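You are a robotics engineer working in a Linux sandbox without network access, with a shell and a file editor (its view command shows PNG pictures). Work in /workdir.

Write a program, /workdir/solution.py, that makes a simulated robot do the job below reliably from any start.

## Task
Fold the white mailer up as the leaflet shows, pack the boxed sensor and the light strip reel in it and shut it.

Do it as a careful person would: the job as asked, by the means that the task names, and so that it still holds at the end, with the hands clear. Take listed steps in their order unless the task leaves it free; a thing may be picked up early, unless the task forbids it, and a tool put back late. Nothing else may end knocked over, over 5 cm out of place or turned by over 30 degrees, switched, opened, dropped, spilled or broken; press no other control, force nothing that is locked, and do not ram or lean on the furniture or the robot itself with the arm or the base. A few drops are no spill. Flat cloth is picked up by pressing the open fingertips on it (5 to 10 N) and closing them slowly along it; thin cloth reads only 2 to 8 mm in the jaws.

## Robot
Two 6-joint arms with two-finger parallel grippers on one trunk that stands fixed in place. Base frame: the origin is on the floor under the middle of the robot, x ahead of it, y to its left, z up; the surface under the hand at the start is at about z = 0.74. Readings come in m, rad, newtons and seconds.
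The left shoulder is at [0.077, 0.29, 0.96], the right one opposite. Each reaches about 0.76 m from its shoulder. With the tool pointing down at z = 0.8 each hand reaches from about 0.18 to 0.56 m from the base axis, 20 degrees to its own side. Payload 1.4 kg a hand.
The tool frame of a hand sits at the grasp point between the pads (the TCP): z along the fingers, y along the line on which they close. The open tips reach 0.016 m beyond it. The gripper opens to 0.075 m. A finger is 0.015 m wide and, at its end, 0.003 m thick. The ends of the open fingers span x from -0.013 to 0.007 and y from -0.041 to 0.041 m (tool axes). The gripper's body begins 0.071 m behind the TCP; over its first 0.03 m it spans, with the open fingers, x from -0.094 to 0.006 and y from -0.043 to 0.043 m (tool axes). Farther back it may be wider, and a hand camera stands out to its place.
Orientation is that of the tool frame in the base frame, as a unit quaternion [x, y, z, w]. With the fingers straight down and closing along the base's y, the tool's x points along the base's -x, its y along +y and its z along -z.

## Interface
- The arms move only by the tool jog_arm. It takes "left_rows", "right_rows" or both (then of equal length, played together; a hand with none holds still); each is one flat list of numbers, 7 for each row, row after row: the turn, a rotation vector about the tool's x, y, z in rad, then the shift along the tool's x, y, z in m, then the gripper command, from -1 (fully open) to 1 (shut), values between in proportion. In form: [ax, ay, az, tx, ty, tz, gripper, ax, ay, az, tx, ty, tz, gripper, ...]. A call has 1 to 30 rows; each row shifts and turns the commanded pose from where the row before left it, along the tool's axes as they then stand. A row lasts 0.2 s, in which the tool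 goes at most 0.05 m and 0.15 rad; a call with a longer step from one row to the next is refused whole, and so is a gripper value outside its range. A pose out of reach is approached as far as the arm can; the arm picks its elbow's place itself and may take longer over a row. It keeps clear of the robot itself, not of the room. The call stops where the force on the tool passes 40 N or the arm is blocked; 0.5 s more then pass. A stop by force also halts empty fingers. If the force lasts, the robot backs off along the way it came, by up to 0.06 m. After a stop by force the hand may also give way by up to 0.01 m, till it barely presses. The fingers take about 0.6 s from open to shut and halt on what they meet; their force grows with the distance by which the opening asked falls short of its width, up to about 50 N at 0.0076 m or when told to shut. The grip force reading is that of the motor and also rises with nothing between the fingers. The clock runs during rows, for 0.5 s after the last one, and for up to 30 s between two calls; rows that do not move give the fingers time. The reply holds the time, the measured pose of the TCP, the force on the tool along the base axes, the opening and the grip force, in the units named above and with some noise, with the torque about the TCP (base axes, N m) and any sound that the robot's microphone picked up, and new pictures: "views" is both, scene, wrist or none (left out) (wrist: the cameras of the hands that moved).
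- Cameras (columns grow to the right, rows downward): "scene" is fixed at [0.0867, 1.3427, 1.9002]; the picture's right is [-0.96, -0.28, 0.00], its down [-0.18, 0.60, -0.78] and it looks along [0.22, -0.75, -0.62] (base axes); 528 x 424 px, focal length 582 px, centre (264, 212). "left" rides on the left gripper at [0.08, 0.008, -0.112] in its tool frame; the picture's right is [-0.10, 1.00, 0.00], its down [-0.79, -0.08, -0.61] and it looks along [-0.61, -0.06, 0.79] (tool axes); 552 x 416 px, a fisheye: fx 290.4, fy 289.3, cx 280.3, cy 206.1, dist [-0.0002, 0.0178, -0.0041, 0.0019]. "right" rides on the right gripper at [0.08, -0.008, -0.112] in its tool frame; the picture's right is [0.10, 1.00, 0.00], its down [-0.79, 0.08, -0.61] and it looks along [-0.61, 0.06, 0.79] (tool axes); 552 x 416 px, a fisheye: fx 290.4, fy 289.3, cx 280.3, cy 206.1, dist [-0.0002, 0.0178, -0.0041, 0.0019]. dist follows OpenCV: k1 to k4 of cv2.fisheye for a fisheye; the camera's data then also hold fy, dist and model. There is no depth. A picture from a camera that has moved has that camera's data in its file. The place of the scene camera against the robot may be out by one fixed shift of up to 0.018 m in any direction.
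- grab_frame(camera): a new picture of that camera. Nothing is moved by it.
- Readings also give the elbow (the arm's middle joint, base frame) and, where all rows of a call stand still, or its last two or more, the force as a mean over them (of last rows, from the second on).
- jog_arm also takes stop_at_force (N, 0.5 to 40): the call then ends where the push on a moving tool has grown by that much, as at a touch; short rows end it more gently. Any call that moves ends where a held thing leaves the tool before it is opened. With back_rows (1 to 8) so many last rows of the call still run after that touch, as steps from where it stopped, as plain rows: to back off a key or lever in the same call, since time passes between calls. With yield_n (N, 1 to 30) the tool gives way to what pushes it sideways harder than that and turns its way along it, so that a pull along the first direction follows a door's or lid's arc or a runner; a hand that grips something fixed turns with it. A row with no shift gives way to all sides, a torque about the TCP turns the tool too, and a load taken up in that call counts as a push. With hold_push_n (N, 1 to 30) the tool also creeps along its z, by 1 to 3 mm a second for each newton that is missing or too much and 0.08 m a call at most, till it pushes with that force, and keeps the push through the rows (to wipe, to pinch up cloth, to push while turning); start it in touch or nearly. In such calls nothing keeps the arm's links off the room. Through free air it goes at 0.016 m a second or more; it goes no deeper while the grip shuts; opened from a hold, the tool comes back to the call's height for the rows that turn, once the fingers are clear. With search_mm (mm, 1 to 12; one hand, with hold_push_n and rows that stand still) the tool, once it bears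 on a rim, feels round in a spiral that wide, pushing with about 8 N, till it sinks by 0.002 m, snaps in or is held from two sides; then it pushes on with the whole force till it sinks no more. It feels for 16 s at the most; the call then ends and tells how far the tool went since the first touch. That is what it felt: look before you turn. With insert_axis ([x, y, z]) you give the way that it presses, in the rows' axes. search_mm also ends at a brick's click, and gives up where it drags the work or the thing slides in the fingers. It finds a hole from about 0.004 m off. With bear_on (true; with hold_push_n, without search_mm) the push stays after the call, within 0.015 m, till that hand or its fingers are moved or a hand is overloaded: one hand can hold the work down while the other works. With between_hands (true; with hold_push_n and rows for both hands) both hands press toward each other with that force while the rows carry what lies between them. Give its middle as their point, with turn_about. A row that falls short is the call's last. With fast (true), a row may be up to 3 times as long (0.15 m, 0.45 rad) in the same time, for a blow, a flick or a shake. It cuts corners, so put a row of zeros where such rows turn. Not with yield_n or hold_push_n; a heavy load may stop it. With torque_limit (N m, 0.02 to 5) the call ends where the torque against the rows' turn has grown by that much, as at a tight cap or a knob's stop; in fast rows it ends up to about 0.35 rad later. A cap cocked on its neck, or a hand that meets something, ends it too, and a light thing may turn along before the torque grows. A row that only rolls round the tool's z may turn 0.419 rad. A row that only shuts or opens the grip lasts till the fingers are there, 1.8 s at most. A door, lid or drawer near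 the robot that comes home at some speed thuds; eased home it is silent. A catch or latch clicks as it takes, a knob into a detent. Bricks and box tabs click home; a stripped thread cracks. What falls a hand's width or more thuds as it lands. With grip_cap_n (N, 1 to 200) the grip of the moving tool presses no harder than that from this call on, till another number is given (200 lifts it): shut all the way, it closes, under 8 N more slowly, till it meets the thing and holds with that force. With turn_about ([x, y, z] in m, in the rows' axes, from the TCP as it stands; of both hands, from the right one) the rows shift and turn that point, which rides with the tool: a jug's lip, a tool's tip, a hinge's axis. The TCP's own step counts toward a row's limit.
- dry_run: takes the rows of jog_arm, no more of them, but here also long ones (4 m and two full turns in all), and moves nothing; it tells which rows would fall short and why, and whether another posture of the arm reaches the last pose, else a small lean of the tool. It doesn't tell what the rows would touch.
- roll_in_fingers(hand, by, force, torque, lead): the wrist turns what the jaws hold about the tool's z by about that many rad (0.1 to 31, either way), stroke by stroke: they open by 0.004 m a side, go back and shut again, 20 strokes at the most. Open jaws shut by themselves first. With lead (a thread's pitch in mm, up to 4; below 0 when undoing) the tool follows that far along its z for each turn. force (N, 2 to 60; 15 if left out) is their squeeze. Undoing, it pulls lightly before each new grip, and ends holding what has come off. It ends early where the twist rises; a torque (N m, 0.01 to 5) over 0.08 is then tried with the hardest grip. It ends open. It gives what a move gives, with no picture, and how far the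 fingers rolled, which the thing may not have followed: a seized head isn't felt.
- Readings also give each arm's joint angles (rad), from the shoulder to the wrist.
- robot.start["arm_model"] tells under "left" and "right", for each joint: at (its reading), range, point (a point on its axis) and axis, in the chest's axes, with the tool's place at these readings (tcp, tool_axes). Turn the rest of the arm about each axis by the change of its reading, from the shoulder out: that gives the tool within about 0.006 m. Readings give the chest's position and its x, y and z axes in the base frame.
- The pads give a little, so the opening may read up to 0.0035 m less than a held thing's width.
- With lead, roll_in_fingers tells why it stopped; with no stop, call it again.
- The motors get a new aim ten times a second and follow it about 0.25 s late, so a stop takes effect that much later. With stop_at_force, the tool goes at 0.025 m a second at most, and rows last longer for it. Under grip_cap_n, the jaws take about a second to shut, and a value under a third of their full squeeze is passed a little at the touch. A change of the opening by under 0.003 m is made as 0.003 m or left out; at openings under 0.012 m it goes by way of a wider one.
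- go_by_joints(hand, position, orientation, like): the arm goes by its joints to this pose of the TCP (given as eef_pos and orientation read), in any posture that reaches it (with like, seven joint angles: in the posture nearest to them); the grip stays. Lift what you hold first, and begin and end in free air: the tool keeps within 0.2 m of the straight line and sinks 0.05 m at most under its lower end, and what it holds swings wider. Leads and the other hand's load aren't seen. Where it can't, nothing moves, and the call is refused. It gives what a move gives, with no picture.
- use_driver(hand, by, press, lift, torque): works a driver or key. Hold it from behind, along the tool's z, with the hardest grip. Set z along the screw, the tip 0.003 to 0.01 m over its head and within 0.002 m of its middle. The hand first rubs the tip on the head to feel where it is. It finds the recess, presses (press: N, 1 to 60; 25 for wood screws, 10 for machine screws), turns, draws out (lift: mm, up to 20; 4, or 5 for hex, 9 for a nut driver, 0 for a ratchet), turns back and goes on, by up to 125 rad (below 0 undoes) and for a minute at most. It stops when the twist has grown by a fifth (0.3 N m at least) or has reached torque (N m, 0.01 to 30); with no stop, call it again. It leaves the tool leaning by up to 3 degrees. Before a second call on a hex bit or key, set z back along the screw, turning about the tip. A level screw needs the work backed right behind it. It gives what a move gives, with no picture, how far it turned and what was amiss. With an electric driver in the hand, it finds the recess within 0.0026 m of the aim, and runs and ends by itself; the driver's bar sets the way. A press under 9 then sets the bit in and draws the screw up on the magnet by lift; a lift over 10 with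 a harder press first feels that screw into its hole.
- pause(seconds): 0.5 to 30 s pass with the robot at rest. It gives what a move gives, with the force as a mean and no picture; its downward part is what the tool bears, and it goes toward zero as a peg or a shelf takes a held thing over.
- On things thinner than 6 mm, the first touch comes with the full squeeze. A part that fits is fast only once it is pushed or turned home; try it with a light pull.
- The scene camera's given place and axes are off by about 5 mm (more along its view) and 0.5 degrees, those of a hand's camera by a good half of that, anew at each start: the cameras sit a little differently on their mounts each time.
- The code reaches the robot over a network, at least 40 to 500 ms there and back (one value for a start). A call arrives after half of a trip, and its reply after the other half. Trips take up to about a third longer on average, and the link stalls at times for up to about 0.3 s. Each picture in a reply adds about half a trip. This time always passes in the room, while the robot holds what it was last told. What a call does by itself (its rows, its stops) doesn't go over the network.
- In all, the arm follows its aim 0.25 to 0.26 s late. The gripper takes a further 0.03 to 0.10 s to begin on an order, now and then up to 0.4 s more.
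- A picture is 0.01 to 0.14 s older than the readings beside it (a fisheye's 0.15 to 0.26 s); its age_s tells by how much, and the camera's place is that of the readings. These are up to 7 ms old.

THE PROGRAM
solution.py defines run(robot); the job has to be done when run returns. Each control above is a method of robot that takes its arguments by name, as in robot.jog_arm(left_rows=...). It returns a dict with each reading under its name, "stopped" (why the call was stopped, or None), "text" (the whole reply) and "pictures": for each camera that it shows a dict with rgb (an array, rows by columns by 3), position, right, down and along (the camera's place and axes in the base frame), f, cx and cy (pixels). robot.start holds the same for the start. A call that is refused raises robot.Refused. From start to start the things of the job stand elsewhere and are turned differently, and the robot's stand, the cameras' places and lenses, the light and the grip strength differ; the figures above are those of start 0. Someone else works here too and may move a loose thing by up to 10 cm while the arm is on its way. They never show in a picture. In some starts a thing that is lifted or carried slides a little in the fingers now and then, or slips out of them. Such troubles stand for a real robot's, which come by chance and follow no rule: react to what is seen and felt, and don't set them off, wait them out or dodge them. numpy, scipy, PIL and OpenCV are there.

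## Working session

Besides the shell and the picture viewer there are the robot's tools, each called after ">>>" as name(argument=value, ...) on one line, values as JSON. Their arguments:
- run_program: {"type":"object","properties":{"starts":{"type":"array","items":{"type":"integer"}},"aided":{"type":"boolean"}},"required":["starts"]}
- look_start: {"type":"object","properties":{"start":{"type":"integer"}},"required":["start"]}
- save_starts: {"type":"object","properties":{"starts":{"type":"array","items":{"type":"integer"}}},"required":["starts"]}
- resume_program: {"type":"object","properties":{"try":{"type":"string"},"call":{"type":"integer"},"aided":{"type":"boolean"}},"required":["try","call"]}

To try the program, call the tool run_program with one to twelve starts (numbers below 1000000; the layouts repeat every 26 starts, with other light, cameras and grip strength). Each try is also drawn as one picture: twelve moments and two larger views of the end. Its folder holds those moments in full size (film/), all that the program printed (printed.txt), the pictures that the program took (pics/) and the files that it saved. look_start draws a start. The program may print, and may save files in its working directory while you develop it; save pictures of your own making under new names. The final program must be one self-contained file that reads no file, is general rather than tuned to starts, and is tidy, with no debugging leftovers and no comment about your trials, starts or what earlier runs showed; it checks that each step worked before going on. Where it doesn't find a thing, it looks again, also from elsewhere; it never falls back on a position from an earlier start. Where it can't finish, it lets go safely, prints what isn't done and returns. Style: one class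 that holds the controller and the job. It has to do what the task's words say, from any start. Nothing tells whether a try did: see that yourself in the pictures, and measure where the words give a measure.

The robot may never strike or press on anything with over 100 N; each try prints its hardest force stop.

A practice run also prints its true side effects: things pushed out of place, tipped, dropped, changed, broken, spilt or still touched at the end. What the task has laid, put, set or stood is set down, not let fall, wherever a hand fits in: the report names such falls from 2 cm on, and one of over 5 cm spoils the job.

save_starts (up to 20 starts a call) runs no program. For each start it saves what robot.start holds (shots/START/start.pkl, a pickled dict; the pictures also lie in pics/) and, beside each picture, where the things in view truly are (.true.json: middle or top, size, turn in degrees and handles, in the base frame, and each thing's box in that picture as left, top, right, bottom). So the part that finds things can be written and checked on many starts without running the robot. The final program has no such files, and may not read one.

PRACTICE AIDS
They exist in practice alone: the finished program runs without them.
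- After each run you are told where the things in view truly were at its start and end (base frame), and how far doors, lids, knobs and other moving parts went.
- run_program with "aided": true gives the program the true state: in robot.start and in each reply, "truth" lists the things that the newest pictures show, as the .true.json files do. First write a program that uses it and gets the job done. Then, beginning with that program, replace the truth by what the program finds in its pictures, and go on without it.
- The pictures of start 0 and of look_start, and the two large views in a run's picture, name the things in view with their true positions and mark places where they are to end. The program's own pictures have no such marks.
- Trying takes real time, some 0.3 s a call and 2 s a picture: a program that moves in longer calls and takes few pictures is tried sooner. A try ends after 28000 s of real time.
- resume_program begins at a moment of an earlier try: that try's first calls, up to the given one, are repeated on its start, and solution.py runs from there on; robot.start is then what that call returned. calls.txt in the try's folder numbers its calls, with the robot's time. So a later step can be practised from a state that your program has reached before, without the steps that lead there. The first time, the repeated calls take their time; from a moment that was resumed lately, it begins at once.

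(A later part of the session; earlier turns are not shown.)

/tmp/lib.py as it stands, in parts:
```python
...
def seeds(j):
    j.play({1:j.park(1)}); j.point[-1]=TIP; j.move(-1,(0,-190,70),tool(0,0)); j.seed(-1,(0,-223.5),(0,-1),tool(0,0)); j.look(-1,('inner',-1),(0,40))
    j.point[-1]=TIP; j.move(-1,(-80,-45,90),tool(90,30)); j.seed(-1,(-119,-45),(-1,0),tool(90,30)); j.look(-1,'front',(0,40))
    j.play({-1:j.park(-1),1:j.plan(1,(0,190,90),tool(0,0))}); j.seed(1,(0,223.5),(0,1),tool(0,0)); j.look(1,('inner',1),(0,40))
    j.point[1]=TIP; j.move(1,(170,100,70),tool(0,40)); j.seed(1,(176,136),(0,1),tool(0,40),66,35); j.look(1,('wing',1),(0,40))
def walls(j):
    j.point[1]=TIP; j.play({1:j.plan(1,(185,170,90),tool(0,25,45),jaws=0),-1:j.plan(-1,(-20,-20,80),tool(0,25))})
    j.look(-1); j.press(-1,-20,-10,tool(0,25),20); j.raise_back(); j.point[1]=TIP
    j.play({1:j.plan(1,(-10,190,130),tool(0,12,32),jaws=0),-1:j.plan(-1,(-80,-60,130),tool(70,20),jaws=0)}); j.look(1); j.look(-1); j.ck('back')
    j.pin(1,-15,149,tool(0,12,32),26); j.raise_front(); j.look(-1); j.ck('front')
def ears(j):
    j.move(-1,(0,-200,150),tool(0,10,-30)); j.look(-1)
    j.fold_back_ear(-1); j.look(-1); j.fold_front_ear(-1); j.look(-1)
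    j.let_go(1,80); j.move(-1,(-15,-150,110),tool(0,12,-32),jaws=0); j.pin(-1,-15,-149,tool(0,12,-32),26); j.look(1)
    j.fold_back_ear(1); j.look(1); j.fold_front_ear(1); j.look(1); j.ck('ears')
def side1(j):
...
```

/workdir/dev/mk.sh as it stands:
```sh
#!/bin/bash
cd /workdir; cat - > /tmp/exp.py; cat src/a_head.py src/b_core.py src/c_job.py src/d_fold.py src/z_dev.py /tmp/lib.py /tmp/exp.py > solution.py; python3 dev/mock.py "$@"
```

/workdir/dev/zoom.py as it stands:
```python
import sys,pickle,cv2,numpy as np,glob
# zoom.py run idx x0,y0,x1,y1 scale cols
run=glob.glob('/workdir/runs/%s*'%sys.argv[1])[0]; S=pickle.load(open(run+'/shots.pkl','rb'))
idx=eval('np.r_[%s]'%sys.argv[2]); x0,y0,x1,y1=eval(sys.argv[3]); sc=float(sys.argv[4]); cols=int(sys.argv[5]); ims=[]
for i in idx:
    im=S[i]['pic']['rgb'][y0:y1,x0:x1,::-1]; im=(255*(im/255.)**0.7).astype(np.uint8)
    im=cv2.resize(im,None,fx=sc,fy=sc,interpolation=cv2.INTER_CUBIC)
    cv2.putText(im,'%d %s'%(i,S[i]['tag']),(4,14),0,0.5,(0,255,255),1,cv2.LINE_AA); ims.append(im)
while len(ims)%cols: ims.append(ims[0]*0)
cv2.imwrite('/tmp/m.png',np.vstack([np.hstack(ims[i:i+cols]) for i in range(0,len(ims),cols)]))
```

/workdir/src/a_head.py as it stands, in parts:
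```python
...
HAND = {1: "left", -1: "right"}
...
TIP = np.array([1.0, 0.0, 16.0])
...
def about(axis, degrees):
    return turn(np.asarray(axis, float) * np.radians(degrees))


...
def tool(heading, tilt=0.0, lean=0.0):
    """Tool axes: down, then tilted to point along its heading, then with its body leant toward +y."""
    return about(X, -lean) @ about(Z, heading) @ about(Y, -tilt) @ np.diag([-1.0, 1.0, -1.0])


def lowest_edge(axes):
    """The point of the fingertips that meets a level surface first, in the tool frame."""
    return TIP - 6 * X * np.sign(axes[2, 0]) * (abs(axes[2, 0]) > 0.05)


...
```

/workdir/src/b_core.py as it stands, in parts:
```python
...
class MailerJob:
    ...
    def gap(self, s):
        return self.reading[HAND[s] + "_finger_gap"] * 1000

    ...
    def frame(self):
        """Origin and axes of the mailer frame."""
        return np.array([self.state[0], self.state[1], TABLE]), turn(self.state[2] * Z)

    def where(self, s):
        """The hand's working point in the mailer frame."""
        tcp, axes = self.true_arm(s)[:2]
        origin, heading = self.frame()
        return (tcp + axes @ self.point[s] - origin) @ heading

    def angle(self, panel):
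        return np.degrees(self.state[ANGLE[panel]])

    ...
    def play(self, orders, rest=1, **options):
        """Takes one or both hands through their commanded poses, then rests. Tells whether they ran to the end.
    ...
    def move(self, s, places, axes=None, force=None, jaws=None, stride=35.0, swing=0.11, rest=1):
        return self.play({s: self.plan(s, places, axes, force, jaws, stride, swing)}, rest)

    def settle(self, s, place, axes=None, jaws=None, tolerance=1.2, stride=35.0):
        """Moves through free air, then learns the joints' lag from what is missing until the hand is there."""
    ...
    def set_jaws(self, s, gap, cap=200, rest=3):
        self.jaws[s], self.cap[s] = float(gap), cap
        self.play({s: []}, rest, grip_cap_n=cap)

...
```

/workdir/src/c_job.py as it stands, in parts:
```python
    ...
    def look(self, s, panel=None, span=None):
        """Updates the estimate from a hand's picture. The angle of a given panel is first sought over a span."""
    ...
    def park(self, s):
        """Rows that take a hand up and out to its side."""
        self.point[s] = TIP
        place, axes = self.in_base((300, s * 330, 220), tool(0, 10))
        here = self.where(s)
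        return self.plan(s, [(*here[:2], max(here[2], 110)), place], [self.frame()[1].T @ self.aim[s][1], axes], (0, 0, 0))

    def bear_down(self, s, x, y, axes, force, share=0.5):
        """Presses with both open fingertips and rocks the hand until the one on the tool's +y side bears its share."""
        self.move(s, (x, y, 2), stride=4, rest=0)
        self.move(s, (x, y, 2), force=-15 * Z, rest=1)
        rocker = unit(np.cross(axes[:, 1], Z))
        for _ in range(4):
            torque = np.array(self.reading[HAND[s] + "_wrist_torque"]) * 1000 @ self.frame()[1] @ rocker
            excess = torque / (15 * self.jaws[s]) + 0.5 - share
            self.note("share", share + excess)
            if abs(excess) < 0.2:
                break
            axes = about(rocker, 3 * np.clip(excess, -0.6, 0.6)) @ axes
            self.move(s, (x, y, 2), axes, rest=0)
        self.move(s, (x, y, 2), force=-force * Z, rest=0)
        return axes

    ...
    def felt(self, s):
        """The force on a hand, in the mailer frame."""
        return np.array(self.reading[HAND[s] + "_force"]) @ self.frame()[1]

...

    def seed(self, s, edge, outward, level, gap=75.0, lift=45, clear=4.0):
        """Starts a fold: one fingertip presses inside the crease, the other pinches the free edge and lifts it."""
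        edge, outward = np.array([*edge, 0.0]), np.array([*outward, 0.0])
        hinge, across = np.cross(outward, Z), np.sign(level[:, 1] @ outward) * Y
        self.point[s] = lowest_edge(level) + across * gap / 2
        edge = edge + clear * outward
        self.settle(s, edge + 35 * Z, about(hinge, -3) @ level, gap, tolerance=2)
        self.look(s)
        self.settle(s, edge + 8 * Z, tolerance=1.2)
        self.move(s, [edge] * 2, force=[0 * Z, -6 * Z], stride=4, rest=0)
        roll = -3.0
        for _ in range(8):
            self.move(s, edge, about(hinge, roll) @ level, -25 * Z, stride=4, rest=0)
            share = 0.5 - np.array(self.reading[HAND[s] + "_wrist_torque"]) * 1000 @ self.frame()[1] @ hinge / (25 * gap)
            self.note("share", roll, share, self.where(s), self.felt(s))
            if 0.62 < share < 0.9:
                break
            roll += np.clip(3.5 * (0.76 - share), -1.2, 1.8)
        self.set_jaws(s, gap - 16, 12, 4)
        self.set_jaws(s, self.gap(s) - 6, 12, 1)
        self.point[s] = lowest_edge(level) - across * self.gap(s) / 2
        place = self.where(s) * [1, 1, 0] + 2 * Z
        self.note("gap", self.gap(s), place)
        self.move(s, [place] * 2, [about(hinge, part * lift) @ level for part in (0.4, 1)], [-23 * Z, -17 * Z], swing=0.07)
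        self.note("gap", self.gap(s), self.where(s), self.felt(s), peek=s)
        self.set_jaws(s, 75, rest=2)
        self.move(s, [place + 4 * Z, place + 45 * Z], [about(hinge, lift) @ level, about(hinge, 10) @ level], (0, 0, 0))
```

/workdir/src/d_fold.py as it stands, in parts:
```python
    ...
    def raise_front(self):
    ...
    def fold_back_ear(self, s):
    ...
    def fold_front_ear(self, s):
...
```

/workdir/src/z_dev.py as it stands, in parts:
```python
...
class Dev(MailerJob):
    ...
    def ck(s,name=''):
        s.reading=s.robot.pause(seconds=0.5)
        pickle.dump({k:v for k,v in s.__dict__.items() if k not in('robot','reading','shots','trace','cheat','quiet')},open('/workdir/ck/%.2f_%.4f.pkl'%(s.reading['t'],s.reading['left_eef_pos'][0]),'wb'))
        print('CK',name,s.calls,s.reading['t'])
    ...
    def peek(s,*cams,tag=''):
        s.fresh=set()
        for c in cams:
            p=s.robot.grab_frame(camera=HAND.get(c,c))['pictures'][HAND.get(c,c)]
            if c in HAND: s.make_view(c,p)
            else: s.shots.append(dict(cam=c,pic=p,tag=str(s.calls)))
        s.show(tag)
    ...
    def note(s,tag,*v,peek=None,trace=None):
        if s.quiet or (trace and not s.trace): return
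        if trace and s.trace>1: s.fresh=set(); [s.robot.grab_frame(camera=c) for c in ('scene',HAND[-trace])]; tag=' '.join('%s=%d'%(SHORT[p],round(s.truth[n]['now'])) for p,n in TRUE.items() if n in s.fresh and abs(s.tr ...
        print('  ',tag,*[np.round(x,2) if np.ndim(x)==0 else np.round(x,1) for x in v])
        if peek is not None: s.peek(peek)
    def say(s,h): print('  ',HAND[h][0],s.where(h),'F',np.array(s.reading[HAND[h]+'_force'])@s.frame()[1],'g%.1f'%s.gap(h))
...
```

```bash
cd /workdir; for f in $(grep -l "j.seed(" runs/0[234]*/solution.py); do d=$(dirname $f); echo == $d; grep -E 'gap|#' $d/printed.txt | cut -c1-110| head -22; done 2>/dev/null | head -120
```

```text
== runs/028_start11
  #7 survey  | d [-0.4 -3.7] 0.2 
  #8 LOOKFAIL  | d [7. 2.] 15.0 
  #9 LOOKFAIL  | d [7. 2.] 15.0 
   gap 50.0
   gap 0.0
  #10   | d [2. 1.] 15.0 
  #11 LOOKFAIL F=0 | d [2. 0.] 15.0 
  #12 LOOKFAIL F=0 | d [2. 0.] 15.0 
   gap 20.5
   gap 0.0
  #13  F=0 | d [-37. -14.] 29.0 
  #14 LOOKFAIL F=0 | d [-37. -13.] 29.0 
  #15 LOOKFAIL F=0 | d [-37. -13.] 29.0 
   gap 72.0
   gap 0.0
  #16  F=0 | d [-36.  -8.] 29.0 
  #17 LOOKFAIL F=0 Li=0 | d [-36.  -8.] 29.0 
  #18 LOOKFAIL  | d [-36.  -8.] 29.0 
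   gap 26.3
   gap 0.0
  #19   | d [-36.  -7.] 29.0 
  #20 LOOKFAIL Lw=0 | d [-36.  -7.] 29.0 
== runs/029_start11
  #7 survey  | d [-0.4 -3.7] 0.1 
  #8   | d [-2.4 -5.7] -0.9 
  #9 LOOKFAIL  | d [6. 0.] 15.0 
  #11 look  | d [ 2.2 -6.5] -0.5 
   gap 0.0 [-53.7 -48.4   1.8]
   gap 0.0
  #12   | d [13.2 -4.5] 0.5 
  #13 LOOKFAIL  | d [11.2 -5.5] 1.5 
== runs/031_start11
  #0   | 407 2 9.9 d [-1.4 -8.4] -4.9 
  #1   | 407 2 9.9 d [-1.4 -8.4] -4.9 
  #2   | 407 2 9.9 d [-1.4 -8.4] -4.9 
  #3 look  | 408 -3 4.6 d [ 1.  -3.5] -0.6 
  #4 look  | 409 -1 4.5 d [ 0.4 -4.9] -0.5 
  #5 look  | 409 -1 4.6 d [ 0.1 -5.2] -0.6 
   gap 0.0 [-52.4 -42.5   3.3]
   gap 0.0
  #6   | 409 -1 4.6 d [18.1 -3.2] 0.4 
  #7 LOOKFAIL  | 409 -1 4.6 d [19.1 -4.2] 0.4 
== runs/033_start11
  #7 survey  | 414 5 15.8 d [-0.5 -3.5] 0.2 
  #8 LOOKFAIL  | 405 0 0.0 d [15. -4.] 12.0 
  #10 look  | 421 0 12.1 d [-1.4 -4. ] -0.1 
  #11 look  | 422 1 12.1 d [-1.7 -4.6] -0.1 
   gap 0.0 [-51.9 -47.3   1.8]
   gap 0.0
  #12   | 422 1 12.1 d [ 6.3 -3.6] 0.9 
  #13 LOOKFAIL  | 422 1 12.1 d [ -5.7 -17.6] -0.1 
== runs/034_start11
  #0 look  | 390 -0 0.9 d [ 0.6 -3.6] 0.1 
  #1 look  | 391 1 1.2 d [-0.1 -4.9] -0.2 
  #2 look  | 391 1 1.2 d [-0.2 -5.3] -0.2 
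   gap 70.4 [-54.6 -53.8  -5.7]
   gap 59.2
  #3  F=45 | 391 1 1.2 d [-0.2 -5.3] -0.2 
  #4 look F=17(0) | 391 2 1.2 d [ 0.5 -6.7] -0.2 
  #5 look F=17(2) | 392 1 1.3 d [-0.3 -6. ] -0.3 
   gap 69.8 [  -2.  -153.5   -1.2]
   gap 60.7
  #6  F=17 Rt=1 Ri=50 | 392 1 1.3 d [-0.3 -6. ] -0.3 
  #7 look F=17(3) Ri=21(22) | 392 1 1.3 d [ 0.6 -3.9] -0.3 
  #8 look F=17(3) Ri=21(22) | 393 1 1.2 d [ 0.1 -4. ] -0.2 
   gap 73.1 [  0.2 158.2  -0.1]
   gap 20.0
  #9  F=17 | 393 1 1.2 d [ 1.1 -2. ] -0.2 
  #10 look F=17(3) Ri=21(22) | 393 1 1.2 d [ 0.9 -1.1] -0.2 
  #11 look  | 393 1 1.2 d [ 0.5 -0.8] -0.2 
   gap 60.1 [170.8  78.8  -9.2]
   gap 49.3
  #12  F=17 Lw=37 | 393 1 1.2 d [-0.5  1.2] -0.2 
  #13 look F=17(3) Lw=11(5) | 393 1 1.2 d [-4.4 -1.1] -0.2 
== runs/035_start11
  #0 look F=17(17) Lw=11(11) Ri=21(21) | 393 2 1.3 d [-4.  -1.7] -0.3 
   gap 69.7 [ -1.8 157.4  -0.6]
   gap 60.7
  #1  F=17 Lt=1 Li=49 Lw=11 Ri=21 | 393 2 1.3 d [-4.  -0.7] -0.3 
  #2 look F=17(17) Li=20(18) Lw=11(11) Ri=21(21) | 393 2 1.3 d [-3.7 -0.8] -0.3 
  #3 look F=17(17) Li=20(20) Lw=11(11) Ri=21(21) | 391 -0 1.1 d [-2.2  1.1] -0.1 
  #5  F=17 Lw=11 | 391 -0 1.1 d [-2.2  1.1] -0.1 
  #8  F=17 Li=20 Lw=26 | 391 -0 1.1 d [-2.2  1.1] -0.1 
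== runs/049_start11
  #0 look  | 390 3 0.5 d [ 0.1 -4.1] -0.5 
  #1 look  | 392 5 0.7 d [-1.7 -6.2] -0.7 
  #2 look  | 392 4 0.7 d [-2.4 -5.2] -0.7 
   gap 74.2 [  -2.8 -136.1    2. ]
   gap 58.1
  #3  Ri=50 | 392 4 0.7 d [-1.4  9.8] -1.7 
  #4 LOOKFAIL Rt=0 Ri=22 | 392 4 0.7 d [-0.4 11.8] -1.7 
  #6 look Ri=22(22) | 393 19 -0.3 d [-1.2 -2.8] -0.7 
   gap 74.5 [ -1.  142.8   2. ]
   gap 54.7
  #7  Lt=4 Li=46 Ri=22 | 393 19 -0.3 d [ -1.2 -14.8] 0.3 
  #8 look Lt=0(21) Li=22(0) Ri=22(22) | 392 7 -0.0 d [-0.2 -2.7] 0.0 
  #9 look Li=22(22) | 394 5 0.1 d [-2.  -0.6] -0.1 
   gap 58.3 [171.9  71.    2. ]
   gap 50.6
  #10  Li=21 Lw=38 | 394 5 0.1 d [-3.  -4.6] -2.1 
  #11 look Li=21(22) Lw=15(13) | 393 -1 -0.8 d [-3.   1.1] -1.2 
  #12 look Li=21(22) Ri=22(22) | 389 5 -1.0 d [ 0.5 -4.8] -1.0 
   gap 61.4 [-59.1 -51.7   2. ]
   gap 20.2
  #13  F=3 Ri=22 | 389 5 -1.0 d [-0.5 -4.8] -1.0 
  #14 look F=3(2) Li=21(22) Ri=21(22) | 396 4 -1.0 d [-4.9 -5.3] -0.0 
```

```bash
cd /workdir; python3 - <<'E'
p='src/c_job.py'; t=open(p).read()
t=t.replace("""        self.set_jaws(s, gap - 16, 12, 4)
        self.set_jaws(s, self.gap(s) - 6, 12, 1)
""","""        self.set_jaws(s, gap - 24, 11, 5)
""")
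open(p,'w').write(t)
E
dev/mk.sh ck48.5 <<'E'
def exp(j):
    seeds(j); j.ck('seeded'); walls(j); ears(j)
E
```

```text
2:walls/raise_back l Lw=1
2:ears/fold_back_ear r Rbe=4 Rw=1
2:ears/fold_front_ear r Rw=1 LID=2
2:ears/fold_back_ear l Lbe=3 Lw=0
2:ears/fold_front_ear l Lw=1 LID=2
mock t=261
```

>>> resume_program(try="054_start11", call=44, aided=true)

```text
start 11: the program ran to its end; ended at 387 s after 249 calls; force stops 2, the hardest at 41 N; side effects: none; picture: runs/056_start11/film.png
truly, at the start (base frame, m): white mailer middle [0.413, 0.002, 0.741], turned -74.0 degrees; boxed sensor middle [0.352, 0.436, 0.749], turned -175.0 degrees; white mailer inside top [0.417, 0.003, 0.743], turned -74.0 degrees; light strip reel middle [0.461, -0.386, 0.748], turned -156.0 degrees; white mailer right front ear middle [0.36, -0.132, 0.741], turned to -0.0 degrees (shut 90.0, open 0.0); white mailer right outer wall middle [0.447, -0.118, 0.741], turned to -0.0 degrees (shut 90.0, open 0.0); white mailer right wall top middle [0.456, -0.152, 0.741], turned to 0.0 degrees (shut 90.0, open 0.0); white mailer right inner wall middle [0.465, -0.185, 0.741], turned to 0.0 degrees (shut 90.0, open 0.0); white mailer left inner wall middle [0.361, 0.189, 0.741], turned to 0.0 degrees (shut 90.0, open 0.0); white mailer left wall top middle [0.37, 0.156, 0.741], turned to 0.0 degrees (shut 90.0, open 0.0); white mailer front wall middle [0.329, -0.021, 0.741], turned to 0.0 degrees (shut 90.0, open 0.0); white mailer left outer wall middle [0.379, 0.123, 0.741], turned to -0.0 degrees (shut 90.0, open 0.0); white mailer left front ear middle [0.299, 0.09, 0.741], turned to -0.0 degrees (shut 90.0, open 0.0); white mailer left back ear middle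 [0.466, 0.136, 0.741], turned to 0.0 degrees (shut 90.0, open 0.0); white mailer right back ear middle [0.527, -0.085, 0.741], turned to 0.0 degrees (shut 90.0, open 0.0); white mailer back wall middle [0.498, 0.026, 0.741], turned to -0.0 degrees (shut 90.0, open 0.0)
truly, at the end (base frame, m): white mailer middle [0.441, -0.198, 0.742], turned -32.0 degrees; boxed sensor middle [0.352, 0.436, 0.749], turned -175.0 degrees; white mailer inside top [0.443, -0.194, 0.743], turned -32.0 degrees; light strip reel middle [0.461, -0.386, 0.748], turned -156.0 degrees; white mailer lid middle [0.495, -0.111, 0.85], turned to 0.2 degrees (shut 90.0, open 0.0); white mailer back wall middle [0.477, -0.139, 0.771], turned to 67.2 degrees (shut 90.0, open 0.0); white mailer right lid wing middle [0.574, -0.175, 0.856], turned to 35.6 degrees (shut 90.0, open 0.0); white mailer left lid wing middle [0.404, -0.057, 0.852], turned to 5.9 degrees (shut 90.0, open 0.0); white mailer right back ear middle [0.557, -0.211, 0.777], turned to 50.7 degrees (shut 90.0, open 0.0); white mailer tuck flap middle [0.511, -0.084, 0.927], turned to 0.4 degrees (shut 90.0, open 0.0); white mailer left back ear middle [0.379, -0.08, 0.77], turned to 1.3 degrees (shut 90.0, open 0.0); white mailer front wall middle [0.395, -0.272, 0.747], turned to 10.5 degrees (shut 90.0, open 0.0); white mailer left outer wall middle [0.335, -0.132, 0.742], turned to 0.1 degrees (shut 90.0, open 0.0); white mailer right outer wall middle [0.547, -0.264, 0.742], turned to 0.1 degrees (shut 90.0, open 0.0); white mailer left wall top middle [0.305, -0.113, 0.742], turned to -1.4 degrees (shut 90.0, open 0.0); white mailer left front ear middle [0.298, -0.21, 0.748], turned to 1.0 degrees (shut 90.0, open 0.0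)
truly, parts that move: white mailer right front ear turns from 90 (shut) to 0 (open) degrees: -0 at the start, -0 to 1.4 on the way, 1 at the end; white mailer right outer wall turns from 90 (shut) to 0 (open) degrees: -0 at the start, -1.6 to 2 on the way, 0.1 at the end; white mailer right wall top turns from 90 (shut) to 0 (open) degrees: 0 at the start, -0.4 to 0.6 on the way, 0.2 at the end; white mailer right inner wall turns from 90 (shut) to 0 (open) degrees: 0 at the start, 0 to 48 on the way, 19.6 at the end; white mailer left inner wall turns from 90 (shut) to 0 (open) degrees: 0 at the start, 0 to 47 on the way, 14.6 at the end; white mailer left wall top turns from 90 (shut) to 0 (open) degrees: 0 at the start, -1.4 to 2.9 on the way, -1.4 at the end; white mailer front wall turns from 90 (shut) to 0 (open) degrees: 0 at the start, 0 to 20.7 on the way, 10.5 at the end; white mailer left outer wall turns from 90 (shut) to 0 (open) degrees: -0 at the start, -1.7 to 2.6 on the way, 0.1 at the end
d [17.1 19.1] 9.1 
  #21 LOOKFAIL F=11 B=78 Lfe=1 Lbe=-1 Lt=1 Li=19 Lw=3 Rfe=1 Rbe=51 Ri=20 Rw=36 | 411 4 7.9 d [12.1 16.1] 7.1 
   again False [410.9   3.9] 7.9
   !! 234 ["right hand out of reach, approached as far as the arm can: row 6 (row 6: the arm would meet the robot's body; short by 0.006 m and 0.035 rad)"]
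   !! 235 ["right hand out of reach, approached as far as the arm can: row 1 (row 1: the arm would meet the robot's body; short by 0.025 m and 0.14 rad)"]
   !! 236 ["right hand out of reach, approached as far as the arm can: row 1 (row 1: the arm would meet the robot's body; short by 0.021 m and 0.052 rad)"]
   gap 0.0
   peak
  #23  F=11 B=78 LID=1 Lfe=1 Lbe=-1 Lt=1 Li=19 Lw=3 Rbe=51 Rw=36 | 411 4 7.9 d [12.1 15.1] 7.1 
   !! 243 ['right hand out of reach, approached as far as the arm can: row 7 (row 7: joint 4 at its end (1 is at the shoulder); short by 0.003 m and 0.052 rad)'
   !! 244 ['right hand out of reach, approached as far as the arm can: row 2 (row 2: joint 4 at its end (1 is at the shoulder); short by 0.007 m and 0.07 rad)']
   !! 246 ['right hand out of reach, approached as far as the arm can: row 1 (row 1: joint 4 at its end (1 is at the shoulder); short by 0.005 m and 0.052 rad)'
  #24 look F=11(11) B=78(78) LID=1(1) Lfe=1(1) Lbe=-1(-1) Lt=1(1) Li=19(19) Lw=3(3) Rbe=51(51) Rw=36(36) | 417 18 14.4 d [5.6 1.3] 0.6 
   !! 249 ['right hand out of reach, approached as far as the arm can: row 3 (row 3: joint 4 at its end (1 is at the shoulder); short by 0.006 m and 0.035 rad)'
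  #25 look F=11(11) B=78(77) Lfe=1(1) Lbe=-1(-2) Lt=1(1) Li=19(19) Lw=3(3) Rfe=1(1) Rbe=51(51) Ri=20(20) Rw=36(36) | 421 22 14.6 d [ 2.2 -3.1] 0.4 
   peak
  #26  F=10 B=74 Lbe=2 Lt=1 Li=19 Lw=4 Rfe=1 Rbe=51 Ri=20 Rw=36 | 421 22 14.6 d [ -7.8 -90.1] 11.4 
  #27 LOOKFAIL F=10 B=74 Lbe=1 Lt=1 Li=19 Lw=4 Rfe=1 Rbe=51 Ri=20 Rw=36 | 421 22 14.6 d [ -8.8 -94.1] 13.4 
   again False [420.8  22.1] 14.6
   !! 277 ["left hand out of reach, approached as far as the arm can: row 4 (row 4: the arm would meet the robot's body; short by 0.014 m and 0.052 rad)"]
   !! 283 ['stopped in row 1 (left hand): the force on the tool passed its limit at 41 N (the readings are from after the stop); the commanded pose is now the m
   gap 38.5
   peak
  #29  F=10 B=67 Lbe=1 Lt=-1 Li=15 Lw=6 Rbe=51 Rw=36 | 421 22 14.6 d [  19.2 -219.1] 43.4 
  #30 LOOKFAIL F=10 B=67 Lfe=1 Lbe=1 Lt=-1 Lw=6 Rbe=51 Rw=36 | 421 22 14.6 d [  20.2 -220.1] 43.4 
   again False [420.8  22.1] 14.6
CK ears 293 387.0
```

```bash
cd /workdir; cut -c1-180 runs/056_start11/printed.txt | head -62
```

```text
  #0 look  | 398 0 0.4 d [-1.9 -5.4] -0.4 
   share -3.0 -0.06 [  -0.1 -227.    -1.9] [-1.9  1.2 27.8]
   share -1.2 0.44 [  -0.7 -225.6   -2.3] [-2.1 -4.2 26.3]
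   share -0.06 0.55 [  -0.8 -225.5   -2.3] [-1.7 -4.7 26.4]
   share 0.68 0.71 [  -0.8 -225.5   -2.2] [-1.6 -6.5 28.3]
   gap 70.0 [  -0.6 -151.5    2. ]
   gap 56.2 [  -1.1 -151.    -2.1] [-1.8 -3.4 16.1]
  #1  Ri=48 | 398 0 0.4 d [-0.9 -1.4] -0.4 
  #2 look Ri=20(20) | 397 7 0.6 d [ 0.1 -8.2] -0.6 
  #3 look Ri=20(20) | 397 7 0.5 d [ 0.2 -7.6] -0.5 
   share -3.0 -0.02 [-127.1  -52.8   -3.9] [-0.4 -0.8 27.3]
   share -1.2 0.81 [-125.   -51.8   -3.7] [-7.1 -2.4 27.5]
   gap 67.3 [-52.5 -51.5   2. ]
   gap 50.2 [-43.1 -48.9  -2.6] [-3.   0.3 15.4]
  #4  F=9 Ri=20 | 397 7 0.5 d [-0.8 -6.6] -0.5 
  #5 look F=9(8) Ri=20(20) | 402 6 0.2 d [-5.  -6.7] -0.2 
  #6 look F=9(9) Ri=20(20) | 399 4 0.6 d [-1.7 -4.7] -0.6 
   share -3.0 0.04 [  1.2 226.9  -1.9] [ 0.9 -0.1 22.9]
   share -1.2 0.68 [  0.9 226.5  -2.7] [-1.5  5.7 24.5]
   gap 68.6 [  0.5 153.8   2. ]
   gap 56.7 [  0.5 155.   -2.4] [-2.5  3.6 14.8]
  #7  F=9 Lt=1 Li=47 Ri=20 | 399 4 0.6 d [-0.7 -5.7] -0.6 
  #8 look F=9(9) Li=19(20) Ri=20(20) | 399 3 0.6 d [-0.6 -4.9] -0.6 
  #9 look F=9(9) Li=19(19) | 399 -0 0.5 d [-1.4 -1.7] -0.5 
   share -3.0 -0.03 [163.8 145.3 -13.7] [-2.3 -0.2 26.3]
   share -1.2 0.74 [163.  142.9 -13.4] [-4.3  4.3 26.1]
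   gap 60.5 [163.1  79.5   2. ]
   gap 41.9 [168.6  76.3  -6.6] [ 1.2  1.2 14.5]
  #10  F=9 Li=19 Lw=7 | 399 -0 0.5 d [-1.4 -1.7] -0.5 
  #11 look F=9(9) Li=19(19) Lw=7(4) | 398 -2 1.1 d [-2.  -0.7] -1.1 
CK seeded 121 167.6
  #12 look F=9(9) Li=19(19) Lw=7(7) Ri=20(20) | 396 4 0.1 d [-0.2 -7.2] -0.1 
   share 1.23
   share 0.04
   share 1.1
   share 0.09
   peak
  #13  F=9 B=138 LID=12 Lbe=-4 Lw=-4 Rfe=1 Rbe=-4 Ri=20 | 396 4 0.1 d [-8.2 -8.2] 1.9 
  #14 look F=9(9) B=77(78) LID=1(0) Lbe=-1(0) Li=19(19) Lw=3(7) Rfe=1(0) | 391 2 3.2 d [-2.6 -5.8] -1.2 
  #15 look F=9(10) B=77(78) LID=1(1) Lbe=-1(-1) Li=19(19) Lw=3(3) Rfe=1(1) | 387 -0 2.6 d [ 0.7 -4. ] -0.6 
CK back 177 239.8
   !! 184 ['stopped in row 9 (right hand): the force on the tool passed its limit at 40 N (the readings are from after the stop); the commanded pose is now the 
   peak [-15.1  54.4   5.4]
  #16  F=11 B=74 LID=1 Lbe=-1 Lt=1 Li=19 Lw=3 Rfe=1 Rbe=-1 | 387 -0 2.6 d [24.7 -1. ] 5.4 
  #17 LOOKFAIL F=11 B=74 LID=1 Lfe=0 Lbe=-1 Lt=1 Li=19 Lw=3 Rfe=1 | 387 -0 2.6 d [24.7 -1. ] 5.4 
   again False [387.3  -0. ] 2.6
CK front 211 278.4
  #19 look F=11(11) B=74(74) Lbe=-1(-1) Lt=1(1) Li=19(19) Lw=3(2) Rfe=1(1) Ri=20(20) | 411 4 7.9 d [ 1.1 -4.9] 0.1 
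   peak
  #20  F=11 B=89 Lfe=1 Lbe=-1 Lt=1 Li=19 Rfe=1 Rbe=51 Ro=-1 Rw=75 | 411 4 7.9 d [17.1 19.1] 9.1 
  #21 LOOKFAIL F=11 B=78 Lfe=1 Lbe=-1 Lt=1 Li=19 Lw=3 Rfe=1 Rbe=51 Ri=20 Rw=36 | 411 4 7.9 d [12.1 16.1] 7.1 
   again False [410.9   3.9] 7.9
   !! 234 ["right hand out of reach, approached as far as the arm can: row 6 (row 6: the arm would meet the robot's body; short by 0.006 m and 0.035 rad)"]
   !! 235 ["right hand out of reach, approached as far as the arm can: row 1 (row 1: the arm would meet the robot's body; short by 0.025 m and 0.14 rad)"]
   !! 236 ["right hand out of reach, approached as far as the arm can: row 1 (row 1: the arm would meet the robot's body; short by 0.021 m and 0.052 rad)"]
   gap 0.0
   peak
  #23  F=11 B=78 LID=1 Lfe=1 Lbe=-1 Lt=1 Li=19 Lw=3 Rbe=51 Rw=36 | 411 4 7.9 d [12.1 15.1] 7.1 
   !! 243 ['right hand out of reach, approached as far as the arm can: row 7 (row 7: joint 4 at its end (1 is at the shoulder); short by 0.003 m and 0.052 rad)'
   !! 244 ['right hand out of reach, approached as far as the arm can: row 2 (row 2: joint 4 at its end (1 is at the shoulder); short by 0.007 m and 0.07 rad)']
   !! 246 ['right hand out of reach, approached as far as the arm can: row 1 (row 1: joint 4 at its end (1 is at the shoulder); short by 0.005 m and 0.052 rad)'
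  #24 look F=11(11) B=78(78) LID=1(1) Lfe=1(1) Lbe=-1(-1) Lt=1(1) Li=19(19) Lw=3(3) Rbe=51(51) Rw=36(36) | 417 18 14.4 d [5.6 1.3] 0.6 
```

```bash
cd /workdir; python3 - <<'E'
p='src/c_job.py'; t=open(p).read()
t=t.replace("gap=75.0, lift=45, clear=4.0):","gap=75.0, lift=45, clear=4.0, cap=8.5):")
t=t.replace("""        self.set_jaws(s, gap - 24, 11, 5)
""","""        self.set_jaws(s, gap - 24, cap, 5)
""")
t=t.replace("""[place] * 2, [about(hinge, part * lift) @ level for part in (0.4, 1)], [-23 * Z, -17 * Z], swing=0.07)""","""[place] * 3, [about(hinge, part) @ level for part in (roll + 2, 28, lift)], np.outer([-30, -30, -23], Z), swing=0.07)""")
t=t.replace("""            self.note("share", roll, share, self.where(s), self.felt(s))\n""","""            self.note("share", roll, share, self.where(s), self.felt(s), trace=s)\n""")
t=t.replace("""            self.note("share", share + excess)\n""","")
open(p,'w').write(t)
t=open('/tmp/lib.py').read()
t=t.replace("tool(90,30)); j.look(-1,'front',(0,40))","tool(90,30),cap=10); j.look(-1,'front',(0,40)); assert j.angle('front')>13")
t=t.replace("66,35)","66,40)")
t=t.replace("j.raise_front(); j.look(-1); j.ck('front')","j.raise_front(); j.look(-1); j.ck('front'); assert j.angle('front')>70")
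t=t.replace("j.fold_back_ear(-1); j.look(-1); j.fold_front_ear(-1); j.look(-1)","j.fold_back_ear(-1); assert j.look(-1); j.ck('rbe'); j.fold_front_ear(-1); assert j.look(-1); j.ck('rfe')")
t=t.replace("j.fold_back_ear(1); j.look(1);","j.fold_back_ear(1); assert j.look(1); j.ck('lbe');")
open('/tmp/lib.py','w').write(t)
E
cp /tmp/lib.py dev/lib.py; sed -i 's#/tmp/lib.py#dev/lib.py#' dev/mk.sh
dev/mk.sh ck48.5 <<'E'
def exp(j):
    seeds(j); j.ck('seeded'); walls(j); ears(j)
E
```

```text
2:walls/raise_back l Lw=1
2:ears/fold_back_ear r Rbe=4 Rw=1
2:ears/fold_front_ear r Rw=1 LID=2
2:ears/fold_back_ear l Lbe=3 Lw=0
2:ears/fold_front_ear l Lw=1 LID=2
mock t=262
```

>>> resume_program(try="054_start11", call=44, aided=true)

```text
start 11: the program ran to its end; ended at 109 s after 39 calls; force stops 0; side effects: none; picture: runs/057_start11/film.png
truly, at the start (base frame, m): white mailer middle [0.413, 0.002, 0.741], turned -74.0 degrees; boxed sensor middle [0.352, 0.436, 0.749], turned -175.0 degrees; white mailer inside top [0.417, 0.003, 0.743], turned -74.0 degrees; light strip reel middle [0.461, -0.386, 0.748], turned -156.0 degrees; white mailer right front ear middle [0.36, -0.132, 0.741], turned to -0.0 degrees (shut 90.0, open 0.0); white mailer right outer wall middle [0.447, -0.118, 0.741], turned to -0.0 degrees (shut 90.0, open 0.0); white mailer right wall top middle [0.456, -0.152, 0.741], turned to 0.0 degrees (shut 90.0, open 0.0); white mailer right inner wall middle [0.465, -0.185, 0.741], turned to 0.0 degrees (shut 90.0, open 0.0); white mailer left inner wall middle [0.361, 0.189, 0.741], turned to 0.0 degrees (shut 90.0, open 0.0); white mailer left wall top middle [0.37, 0.156, 0.741], turned to 0.0 degrees (shut 90.0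, open 0.0); white mailer front wall middle [0.329, -0.021, 0.741], turned to 0.0 degrees (shut 90.0, open 0.0); white mailer left outer wall middle [0.379, 0.123, 0.741], turned to -0.0 degrees (shut 90.0, open 0.0); white mailer left front ear middle [0.299, 0.09, 0.741], turned to -0.0 degrees (shut 90.0, open 0.0); white mailer left back ear middle [0.466, 0.136, 0.741], turned to 0.0 degrees (shut 90.0, open 0.0); white mailer right back ear middle [0.527, -0.085, 0.741], turned to 0.0 degrees (shut 90.0, open 0.0); white mailer back wall middle [0.498, 0.026, 0.741], turned to -0.0 degrees (shut 90.0, open 0.0)
truly, at the end (base frame, m): white mailer middle [0.398, -0.006, 0.742], turned -90.0 degrees; boxed sensor middle [0.352, 0.436, 0.749], turned -175.0 degrees; white mailer inside top [0.402, -0.006, 0.743], turned -90.0 degrees; light strip reel middle [0.461, -0.386, 0.748], turned -156.0 degrees; white mailer front wall middle [0.31, -0.006, 0.742], turned to 0.1 degrees (shut 90.0, open 0.0); white mailer right front ear middle [0.312, -0.121, 0.742], turned to 0.0 degrees (shut 90.0, open 0.0); white mailer right outer wall middle [0.398, -0.131, 0.742], turned to 0.1 degrees (shut 90.0, open 0.0); white mailer right wall top middle [0.398, -0.166, 0.742], turned to 1.2 degrees (shut 90.0, open 0.0); white mailer right inner wall middle [0.399, -0.198, 0.752], turned to 17.6 degrees (shut 90.0, open 0.0); white mailer left front ear middle [0.311, 0.109, 0.742], turned to 0.0 degrees (shut 90.0, open 0.0); white mailer back wall middle [0.486, -0.005, 0.742], turned to -0.0 degrees (shut 90.0, open 0.0); white mailer right back ear middle [0.485, -0.12, 0.742], turned to 0.0 degrees (shut 90.0, open 0.0); white mailer left outer wall middle [0.398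, 0.119, 0.742], turned to 0.0 degrees (shut 90.0, open 0.0); white mailer left wall top middle [0.397, 0.154, 0.742], turned to -0.0 degrees (shut 90.0, open 0.0); white mailer left back ear middle [0.484, 0.109, 0.742], turned to 0.0 degrees (shut 90.0, open 0.0); white mailer left inner wall middle [0.397, 0.188, 0.742], turned to 0.0 degrees (shut 90.0, open 0.0)
truly, parts that move: white mailer right front ear turns from 90 (shut) to 0 (open) degrees: -0 at the start, -0 to -0 on the way, 0 at the end; white mailer right outer wall turns from 90 (shut) to 0 (open) degrees: -0 at the start, -0.1 to 0.1 on the way, 0.1 at the end; white mailer right wall top turns from 90 (shut) to 0 (open) degrees: 0 at the start, 0 to 9 on the way, 1.2 at the end; white mailer right inner wall turns from 90 (shut) to 0 (open) degrees: 0 at the start, 0 to 44.6 on the way, 17.6 at the end; white mailer left inner wall turns from 90 (shut) to 0 (open) degrees: 0 at the start, 0 to 0 on the way, 0 at the end; white mailer left wall top turns from 90 (shut) to 0 (open) degrees: 0 at the start, 0 to 0 on the way, -0 at the end; white mailer front wall turns from 90 (shut) to 0 (open) degrees: 0 at the start, 0 to 0.1 on the way, 0.1 at the end; white mailer left outer wall turns from 90 (shut) to 0 (open) degrees: -0 at the start, -0 to -0 on the way, 0 at the end
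  #0 look  | 398 0 0.4 d [-1.9 -5.4] -0.4 
   gap 68.9 [  -2.4 -153.1    2. ]
   gap 63.5 [  -3.2 -149.3   -0.9] [-2.4 -0.9 23.8]
  #1  Rt=9 Ri=45 | 398 0 0.4 d [-0.9 -6.4] -0.4 
  #2 look Rt=1(0) Ri=18(19) | 397 2 0.7 d [ 0.4 -6.5] -0.7 
  #3 look Rt=1(1) Ri=18(18) | 397 1 0.4 d [-0.4 -5.6] -0.4 
   gap 68.4 [-50.9 -51.5   2. ]
   gap 50.6 [-42.1 -49.9  -3.5] [-2.6  0.  19.7]
  #4  Rt=1 Ri=18 | 397 1 0.4 d [-1.4 -5.6] -0.4 
  #5 look Rt=1(1) Ri=18(18) | 403 1 0.6 d [-4.6 -6.6] -0.6 
ASSERT
```

```bash
cd /workdir; dev/mk.sh ck48.5 <<'E'
def exp(j):
    s=-1; j.play({1:j.park(1)}); j.point[-1]=TIP; j.move(-1,(-80,-45,90),tool(90,30))
    edge,outward,level,gap=np.array([-123,-45,0.]),-X,tool(90,30),75
    hinge, across = np.cross(outward, Z), np.sign(level[:, 1] @ outward) * Y
    j.point[s] = lowest_edge(level) + across * gap / 2
    j.settle(s, edge + 35 * Z, about(hinge, -3) @ level, gap, tolerance=2); j.look(s)
    j.settle(s, edge + 8 * Z, tolerance=1.2); j.say(s); j.peek(s)
    j.move(s, [edge] * 2, force=[0 * Z, -6 * Z], stride=4, rest=0); j.say(s); j.peek(s)
    def sh(): return 0.5 - np.array(j.reading[HAND[s] + "_wrist_torque"]) * 1000 @ j.frame()[1] @ hinge / (25 * gap)
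    roll=-3
    for _ in range(8):
        j.move(s, edge, about(hinge, roll) @ level, -25 * Z, stride=4, rest=0); print(roll,sh()); j.say(s)
        if 0.62<sh()<0.9: break
        roll += np.clip(3.5 * (0.76 - sh()), -1.2, 1.8)
    j.peek(s); j.set_jaws(s,51,9,5); j.say(s); j.peek(s); print(sh())
    j.point[s] = lowest_edge(level) - across * j.gap(s) / 2
    place = j.where(s) * [1, 1, 0] + 2 * Z
    for r in (0.6,1.2,1.8,2.6,4,7,12,20,30,45):
        j.move(s,place,about(hinge,roll+r)@level,-27*Z,rest=0,swing=0.07); print(r,'%.2f'%sh(),end=''); j.say(s)
        if r in(1.8,4,12,30,45): j.peek(s)
E
```

```text
mock t=29
```

>>> resume_program(try="054_start11", call=44, aided=true)

```text
start 11: the program ran to its end; ended at 88 s after 34 calls; force stops 0; side effects: kit mailer front is still touched; picture: runs/058_start11/film.png
truly, at the start (base frame, m): white mailer middle [0.413, 0.002, 0.741], turned -74.0 degrees; boxed sensor middle [0.352, 0.436, 0.749], turned -175.0 degrees; white mailer inside top [0.417, 0.003, 0.743], turned -74.0 degrees; light strip reel middle [0.461, -0.386, 0.748], turned -156.0 degrees; white mailer right front ear middle [0.36, -0.132, 0.741], turned to -0.0 degrees (shut 90.0, open 0.0); white mailer right outer wall middle [0.447, -0.118, 0.741], turned to -0.0 degrees (shut 90.0, open 0.0); white mailer right wall top middle [0.456, -0.152, 0.741], turned to 0.0 degrees (shut 90.0, open 0.0); white mailer right inner wall middle [0.465, -0.185, 0.741], turned to 0.0 degrees (shut 90.0, open 0.0); white mailer left inner wall middle [0.361, 0.189, 0.741], turned to 0.0 degrees (shut 90.0, open 0.0); white mailer left wall top middle [0.37, 0.156, 0.741], turned to 0.0 degrees (shut 90.0, open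 0.0); white mailer front wall middle [0.329, -0.021, 0.741], turned to 0.0 degrees (shut 90.0, open 0.0); white mailer left outer wall middle [0.379, 0.123, 0.741], turned to -0.0 degrees (shut 90.0, open 0.0); white mailer left front ear middle [0.299, 0.09, 0.741], turned to -0.0 degrees (shut 90.0, open 0.0); white mailer left back ear middle [0.466, 0.136, 0.741], turned to 0.0 degrees (shut 90.0, open 0.0); white mailer right back ear middle [0.527, -0.085, 0.741], turned to 0.0 degrees (shut 90.0, open 0.0); white mailer back wall middle [0.498, 0.026, 0.741], turned to -0.0 degrees (shut 90.0, open 0.0)
truly, at the end (base frame, m): white mailer middle [0.397, -0.005, 0.742], turned -90.0 degrees; boxed sensor middle [0.352, 0.436, 0.749], turned -175.0 degrees; white mailer inside top [0.401, -0.005, 0.743], turned -90.0 degrees; light strip reel middle [0.461, -0.386, 0.748], turned -156.0 degrees; white mailer front wall middle [0.31, -0.005, 0.741], turned to 0.0 degrees (shut 90.0, open 0.0); white mailer right front ear middle [0.311, -0.12, 0.742], turned to 0.0 degrees (shut 90.0, open 0.0); white mailer right outer wall middle [0.397, -0.13, 0.742], turned to 0.0 degrees (shut 90.0, open 0.0); white mailer right wall top middle [0.397, -0.165, 0.742], turned to -0.0 degrees (shut 90.0, open 0.0); white mailer right inner wall middle [0.397, -0.199, 0.742], turned to 0.0 degrees (shut 90.0, open 0.0); white mailer back wall middle [0.485, -0.005, 0.742], turned to -0.0 degrees (shut 90.0, open 0.0); white mailer right back ear middle [0.484, -0.12, 0.742], turned to 0.0 degrees (shut 90.0, open 0.0); white mailer left front ear middle [0.311, 0.11, 0.742], turned to 0.0 degrees (shut 90.0, open 0.0); white mailer left outer wall middle [0.397, 0.12,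 0.742], turned to 0.0 degrees (shut 90.0, open 0.0); white mailer left wall top middle [0.397, 0.155, 0.742], turned to -0.0 degrees (shut 90.0, open 0.0); white mailer left back ear middle [0.484, 0.11, 0.742], turned to 0.0 degrees (shut 90.0, open 0.0); white mailer lid middle [0.572, -0.005, 0.742], turned to -0.0 degrees (shut 90.0, open 0.0)
truly, parts that move: white mailer right front ear turns from 90 (shut) to 0 (open) degrees: -0 at the start, -0 to -0 on the way, 0 at the end; white mailer right outer wall turns from 90 (shut) to 0 (open) degrees: -0 at the start, -0 to -0 on the way, 0 at the end; white mailer right wall top turns from 90 (shut) to 0 (open) degrees: 0 at the start, 0 to 0 on the way, -0 at the end; white mailer right inner wall turns from 90 (shut) to 0 (open) degrees: 0 at the start, 0 to 0 on the way, 0 at the end; white mailer left inner wall turns from 90 (shut) to 0 (open) degrees: 0 at the start, 0 to 0 on the way, 0 at the end; white mailer left wall top turns from 90 (shut) to 0 (open) degrees: 0 at the start, 0 to 0 on the way, -0 at the end; white mailer front wall turns from 90 (shut) to 0 (open) degrees: 0 at the start, 0 to 3.3 on the way, 0 at the end; white mailer left outer wall turns from 90 (shut) to 0 (open) degrees: -0 at the start, -0 to 0.1 on the way, 0 at the end
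  #0 look  | 397 1 0.4 d [-1.3 -5.5] -0.4 
   r [-122.   -44.9    9.3] F [-0.6 -1.4  1. ] g75.1
  #1   | 397 1 0.4 d [-1.3 -5.5] -0.4 
   r [-123.7  -46.8    1.1] F [-0.2 -2.7 11.1] g74.9
  #2   | 397 1 0.4 d [-1.3 -5.5] -0.4 
-3 -0.09180880491514509
   r [-127.1  -51.7   -4.3] F [-1.2 -0.9 30.7] g74.9
-1.2 0.6656500599415214
   r [-125.   -51.9   -4.1] F [-6.1 -0.5 29.2] g75.1
  #3   | 397 1 0.4 d [-1.3 -5.5] -0.4 
   r [-124.2  -52.5   -4.4] F [-5.5 -1.3 29.2] g69.8
  #4   | 397 1 0.4 d [-1.3 -4.5] -0.4 
0.6656144588140176
0.6 0.91   r [-55.7 -54.5  -1.9] F [ 2.2  3.5 19.5] g67.3
   !! 65 ['stopped in row 1 (right hand): the arm was blocked (hand on something outside); the commanded pose is now the measured one']
1.2 0.71   r [-51.8 -48.1   2.4] F [-2.2 -1.6  7.5] g67.0
   !! 66 ['stopped in row 4 (right hand): the arm was blocked (hand on something outside); the commanded pose is now the measured one']
1.8 0.65   r [-53.5 -48.2   2.7] F [-1.2 -1.   7.2] g63.7
  #5  F=3 | 397 1 0.4 d [-1.3 -4.5] -0.4 
   !! 68 ['stopped in row 4 (right hand): the arm was blocked (hand on something outside); the commanded pose is now the measured one']
2.6 0.65   r [-52.7 -50.5   1.4] F [-0.2 -3.5  8.1] g50.6
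4 0.98   r [-58.2 -58.   -5.7] F [-1.9 -0.5 30. ] g50.6
  #6   | 397 1 0.4 d [-0.3 -5.5] -0.4 
7 0.99   r [-58.1 -58.   -6.2] F [-1.9  0.3 28. ] g50.4
12 0.94   r [-57.6 -57.1  -6.4] F [-0.8  0.7 26.9] g50.2
  #7   | 397 1 0.4 d [-0.3 -5.5] -0.4 
20 0.89   r [-56.5 -56.1  -7.1] F [ 0.8  1.  26.7] g49.9
30 0.81   r [-53.  -53.8  -4.9] F [-0.4  1.4 27.6] g49.5
  #8   | 397 1 0.4 d [-0.3 -5.5] -0.4 
45 0.70   r [-51.  -51.8  -6.6] F [ 0.6  2.2 27.6] g49.0
  #9   | 397 1 0.4 d [-0.3 -5.5] -0.4
```

```bash
cd /workdir; python3 dev/zoom.py 058 1:10 170,110,420,230 2.2 3
```

```text
(no output)
```

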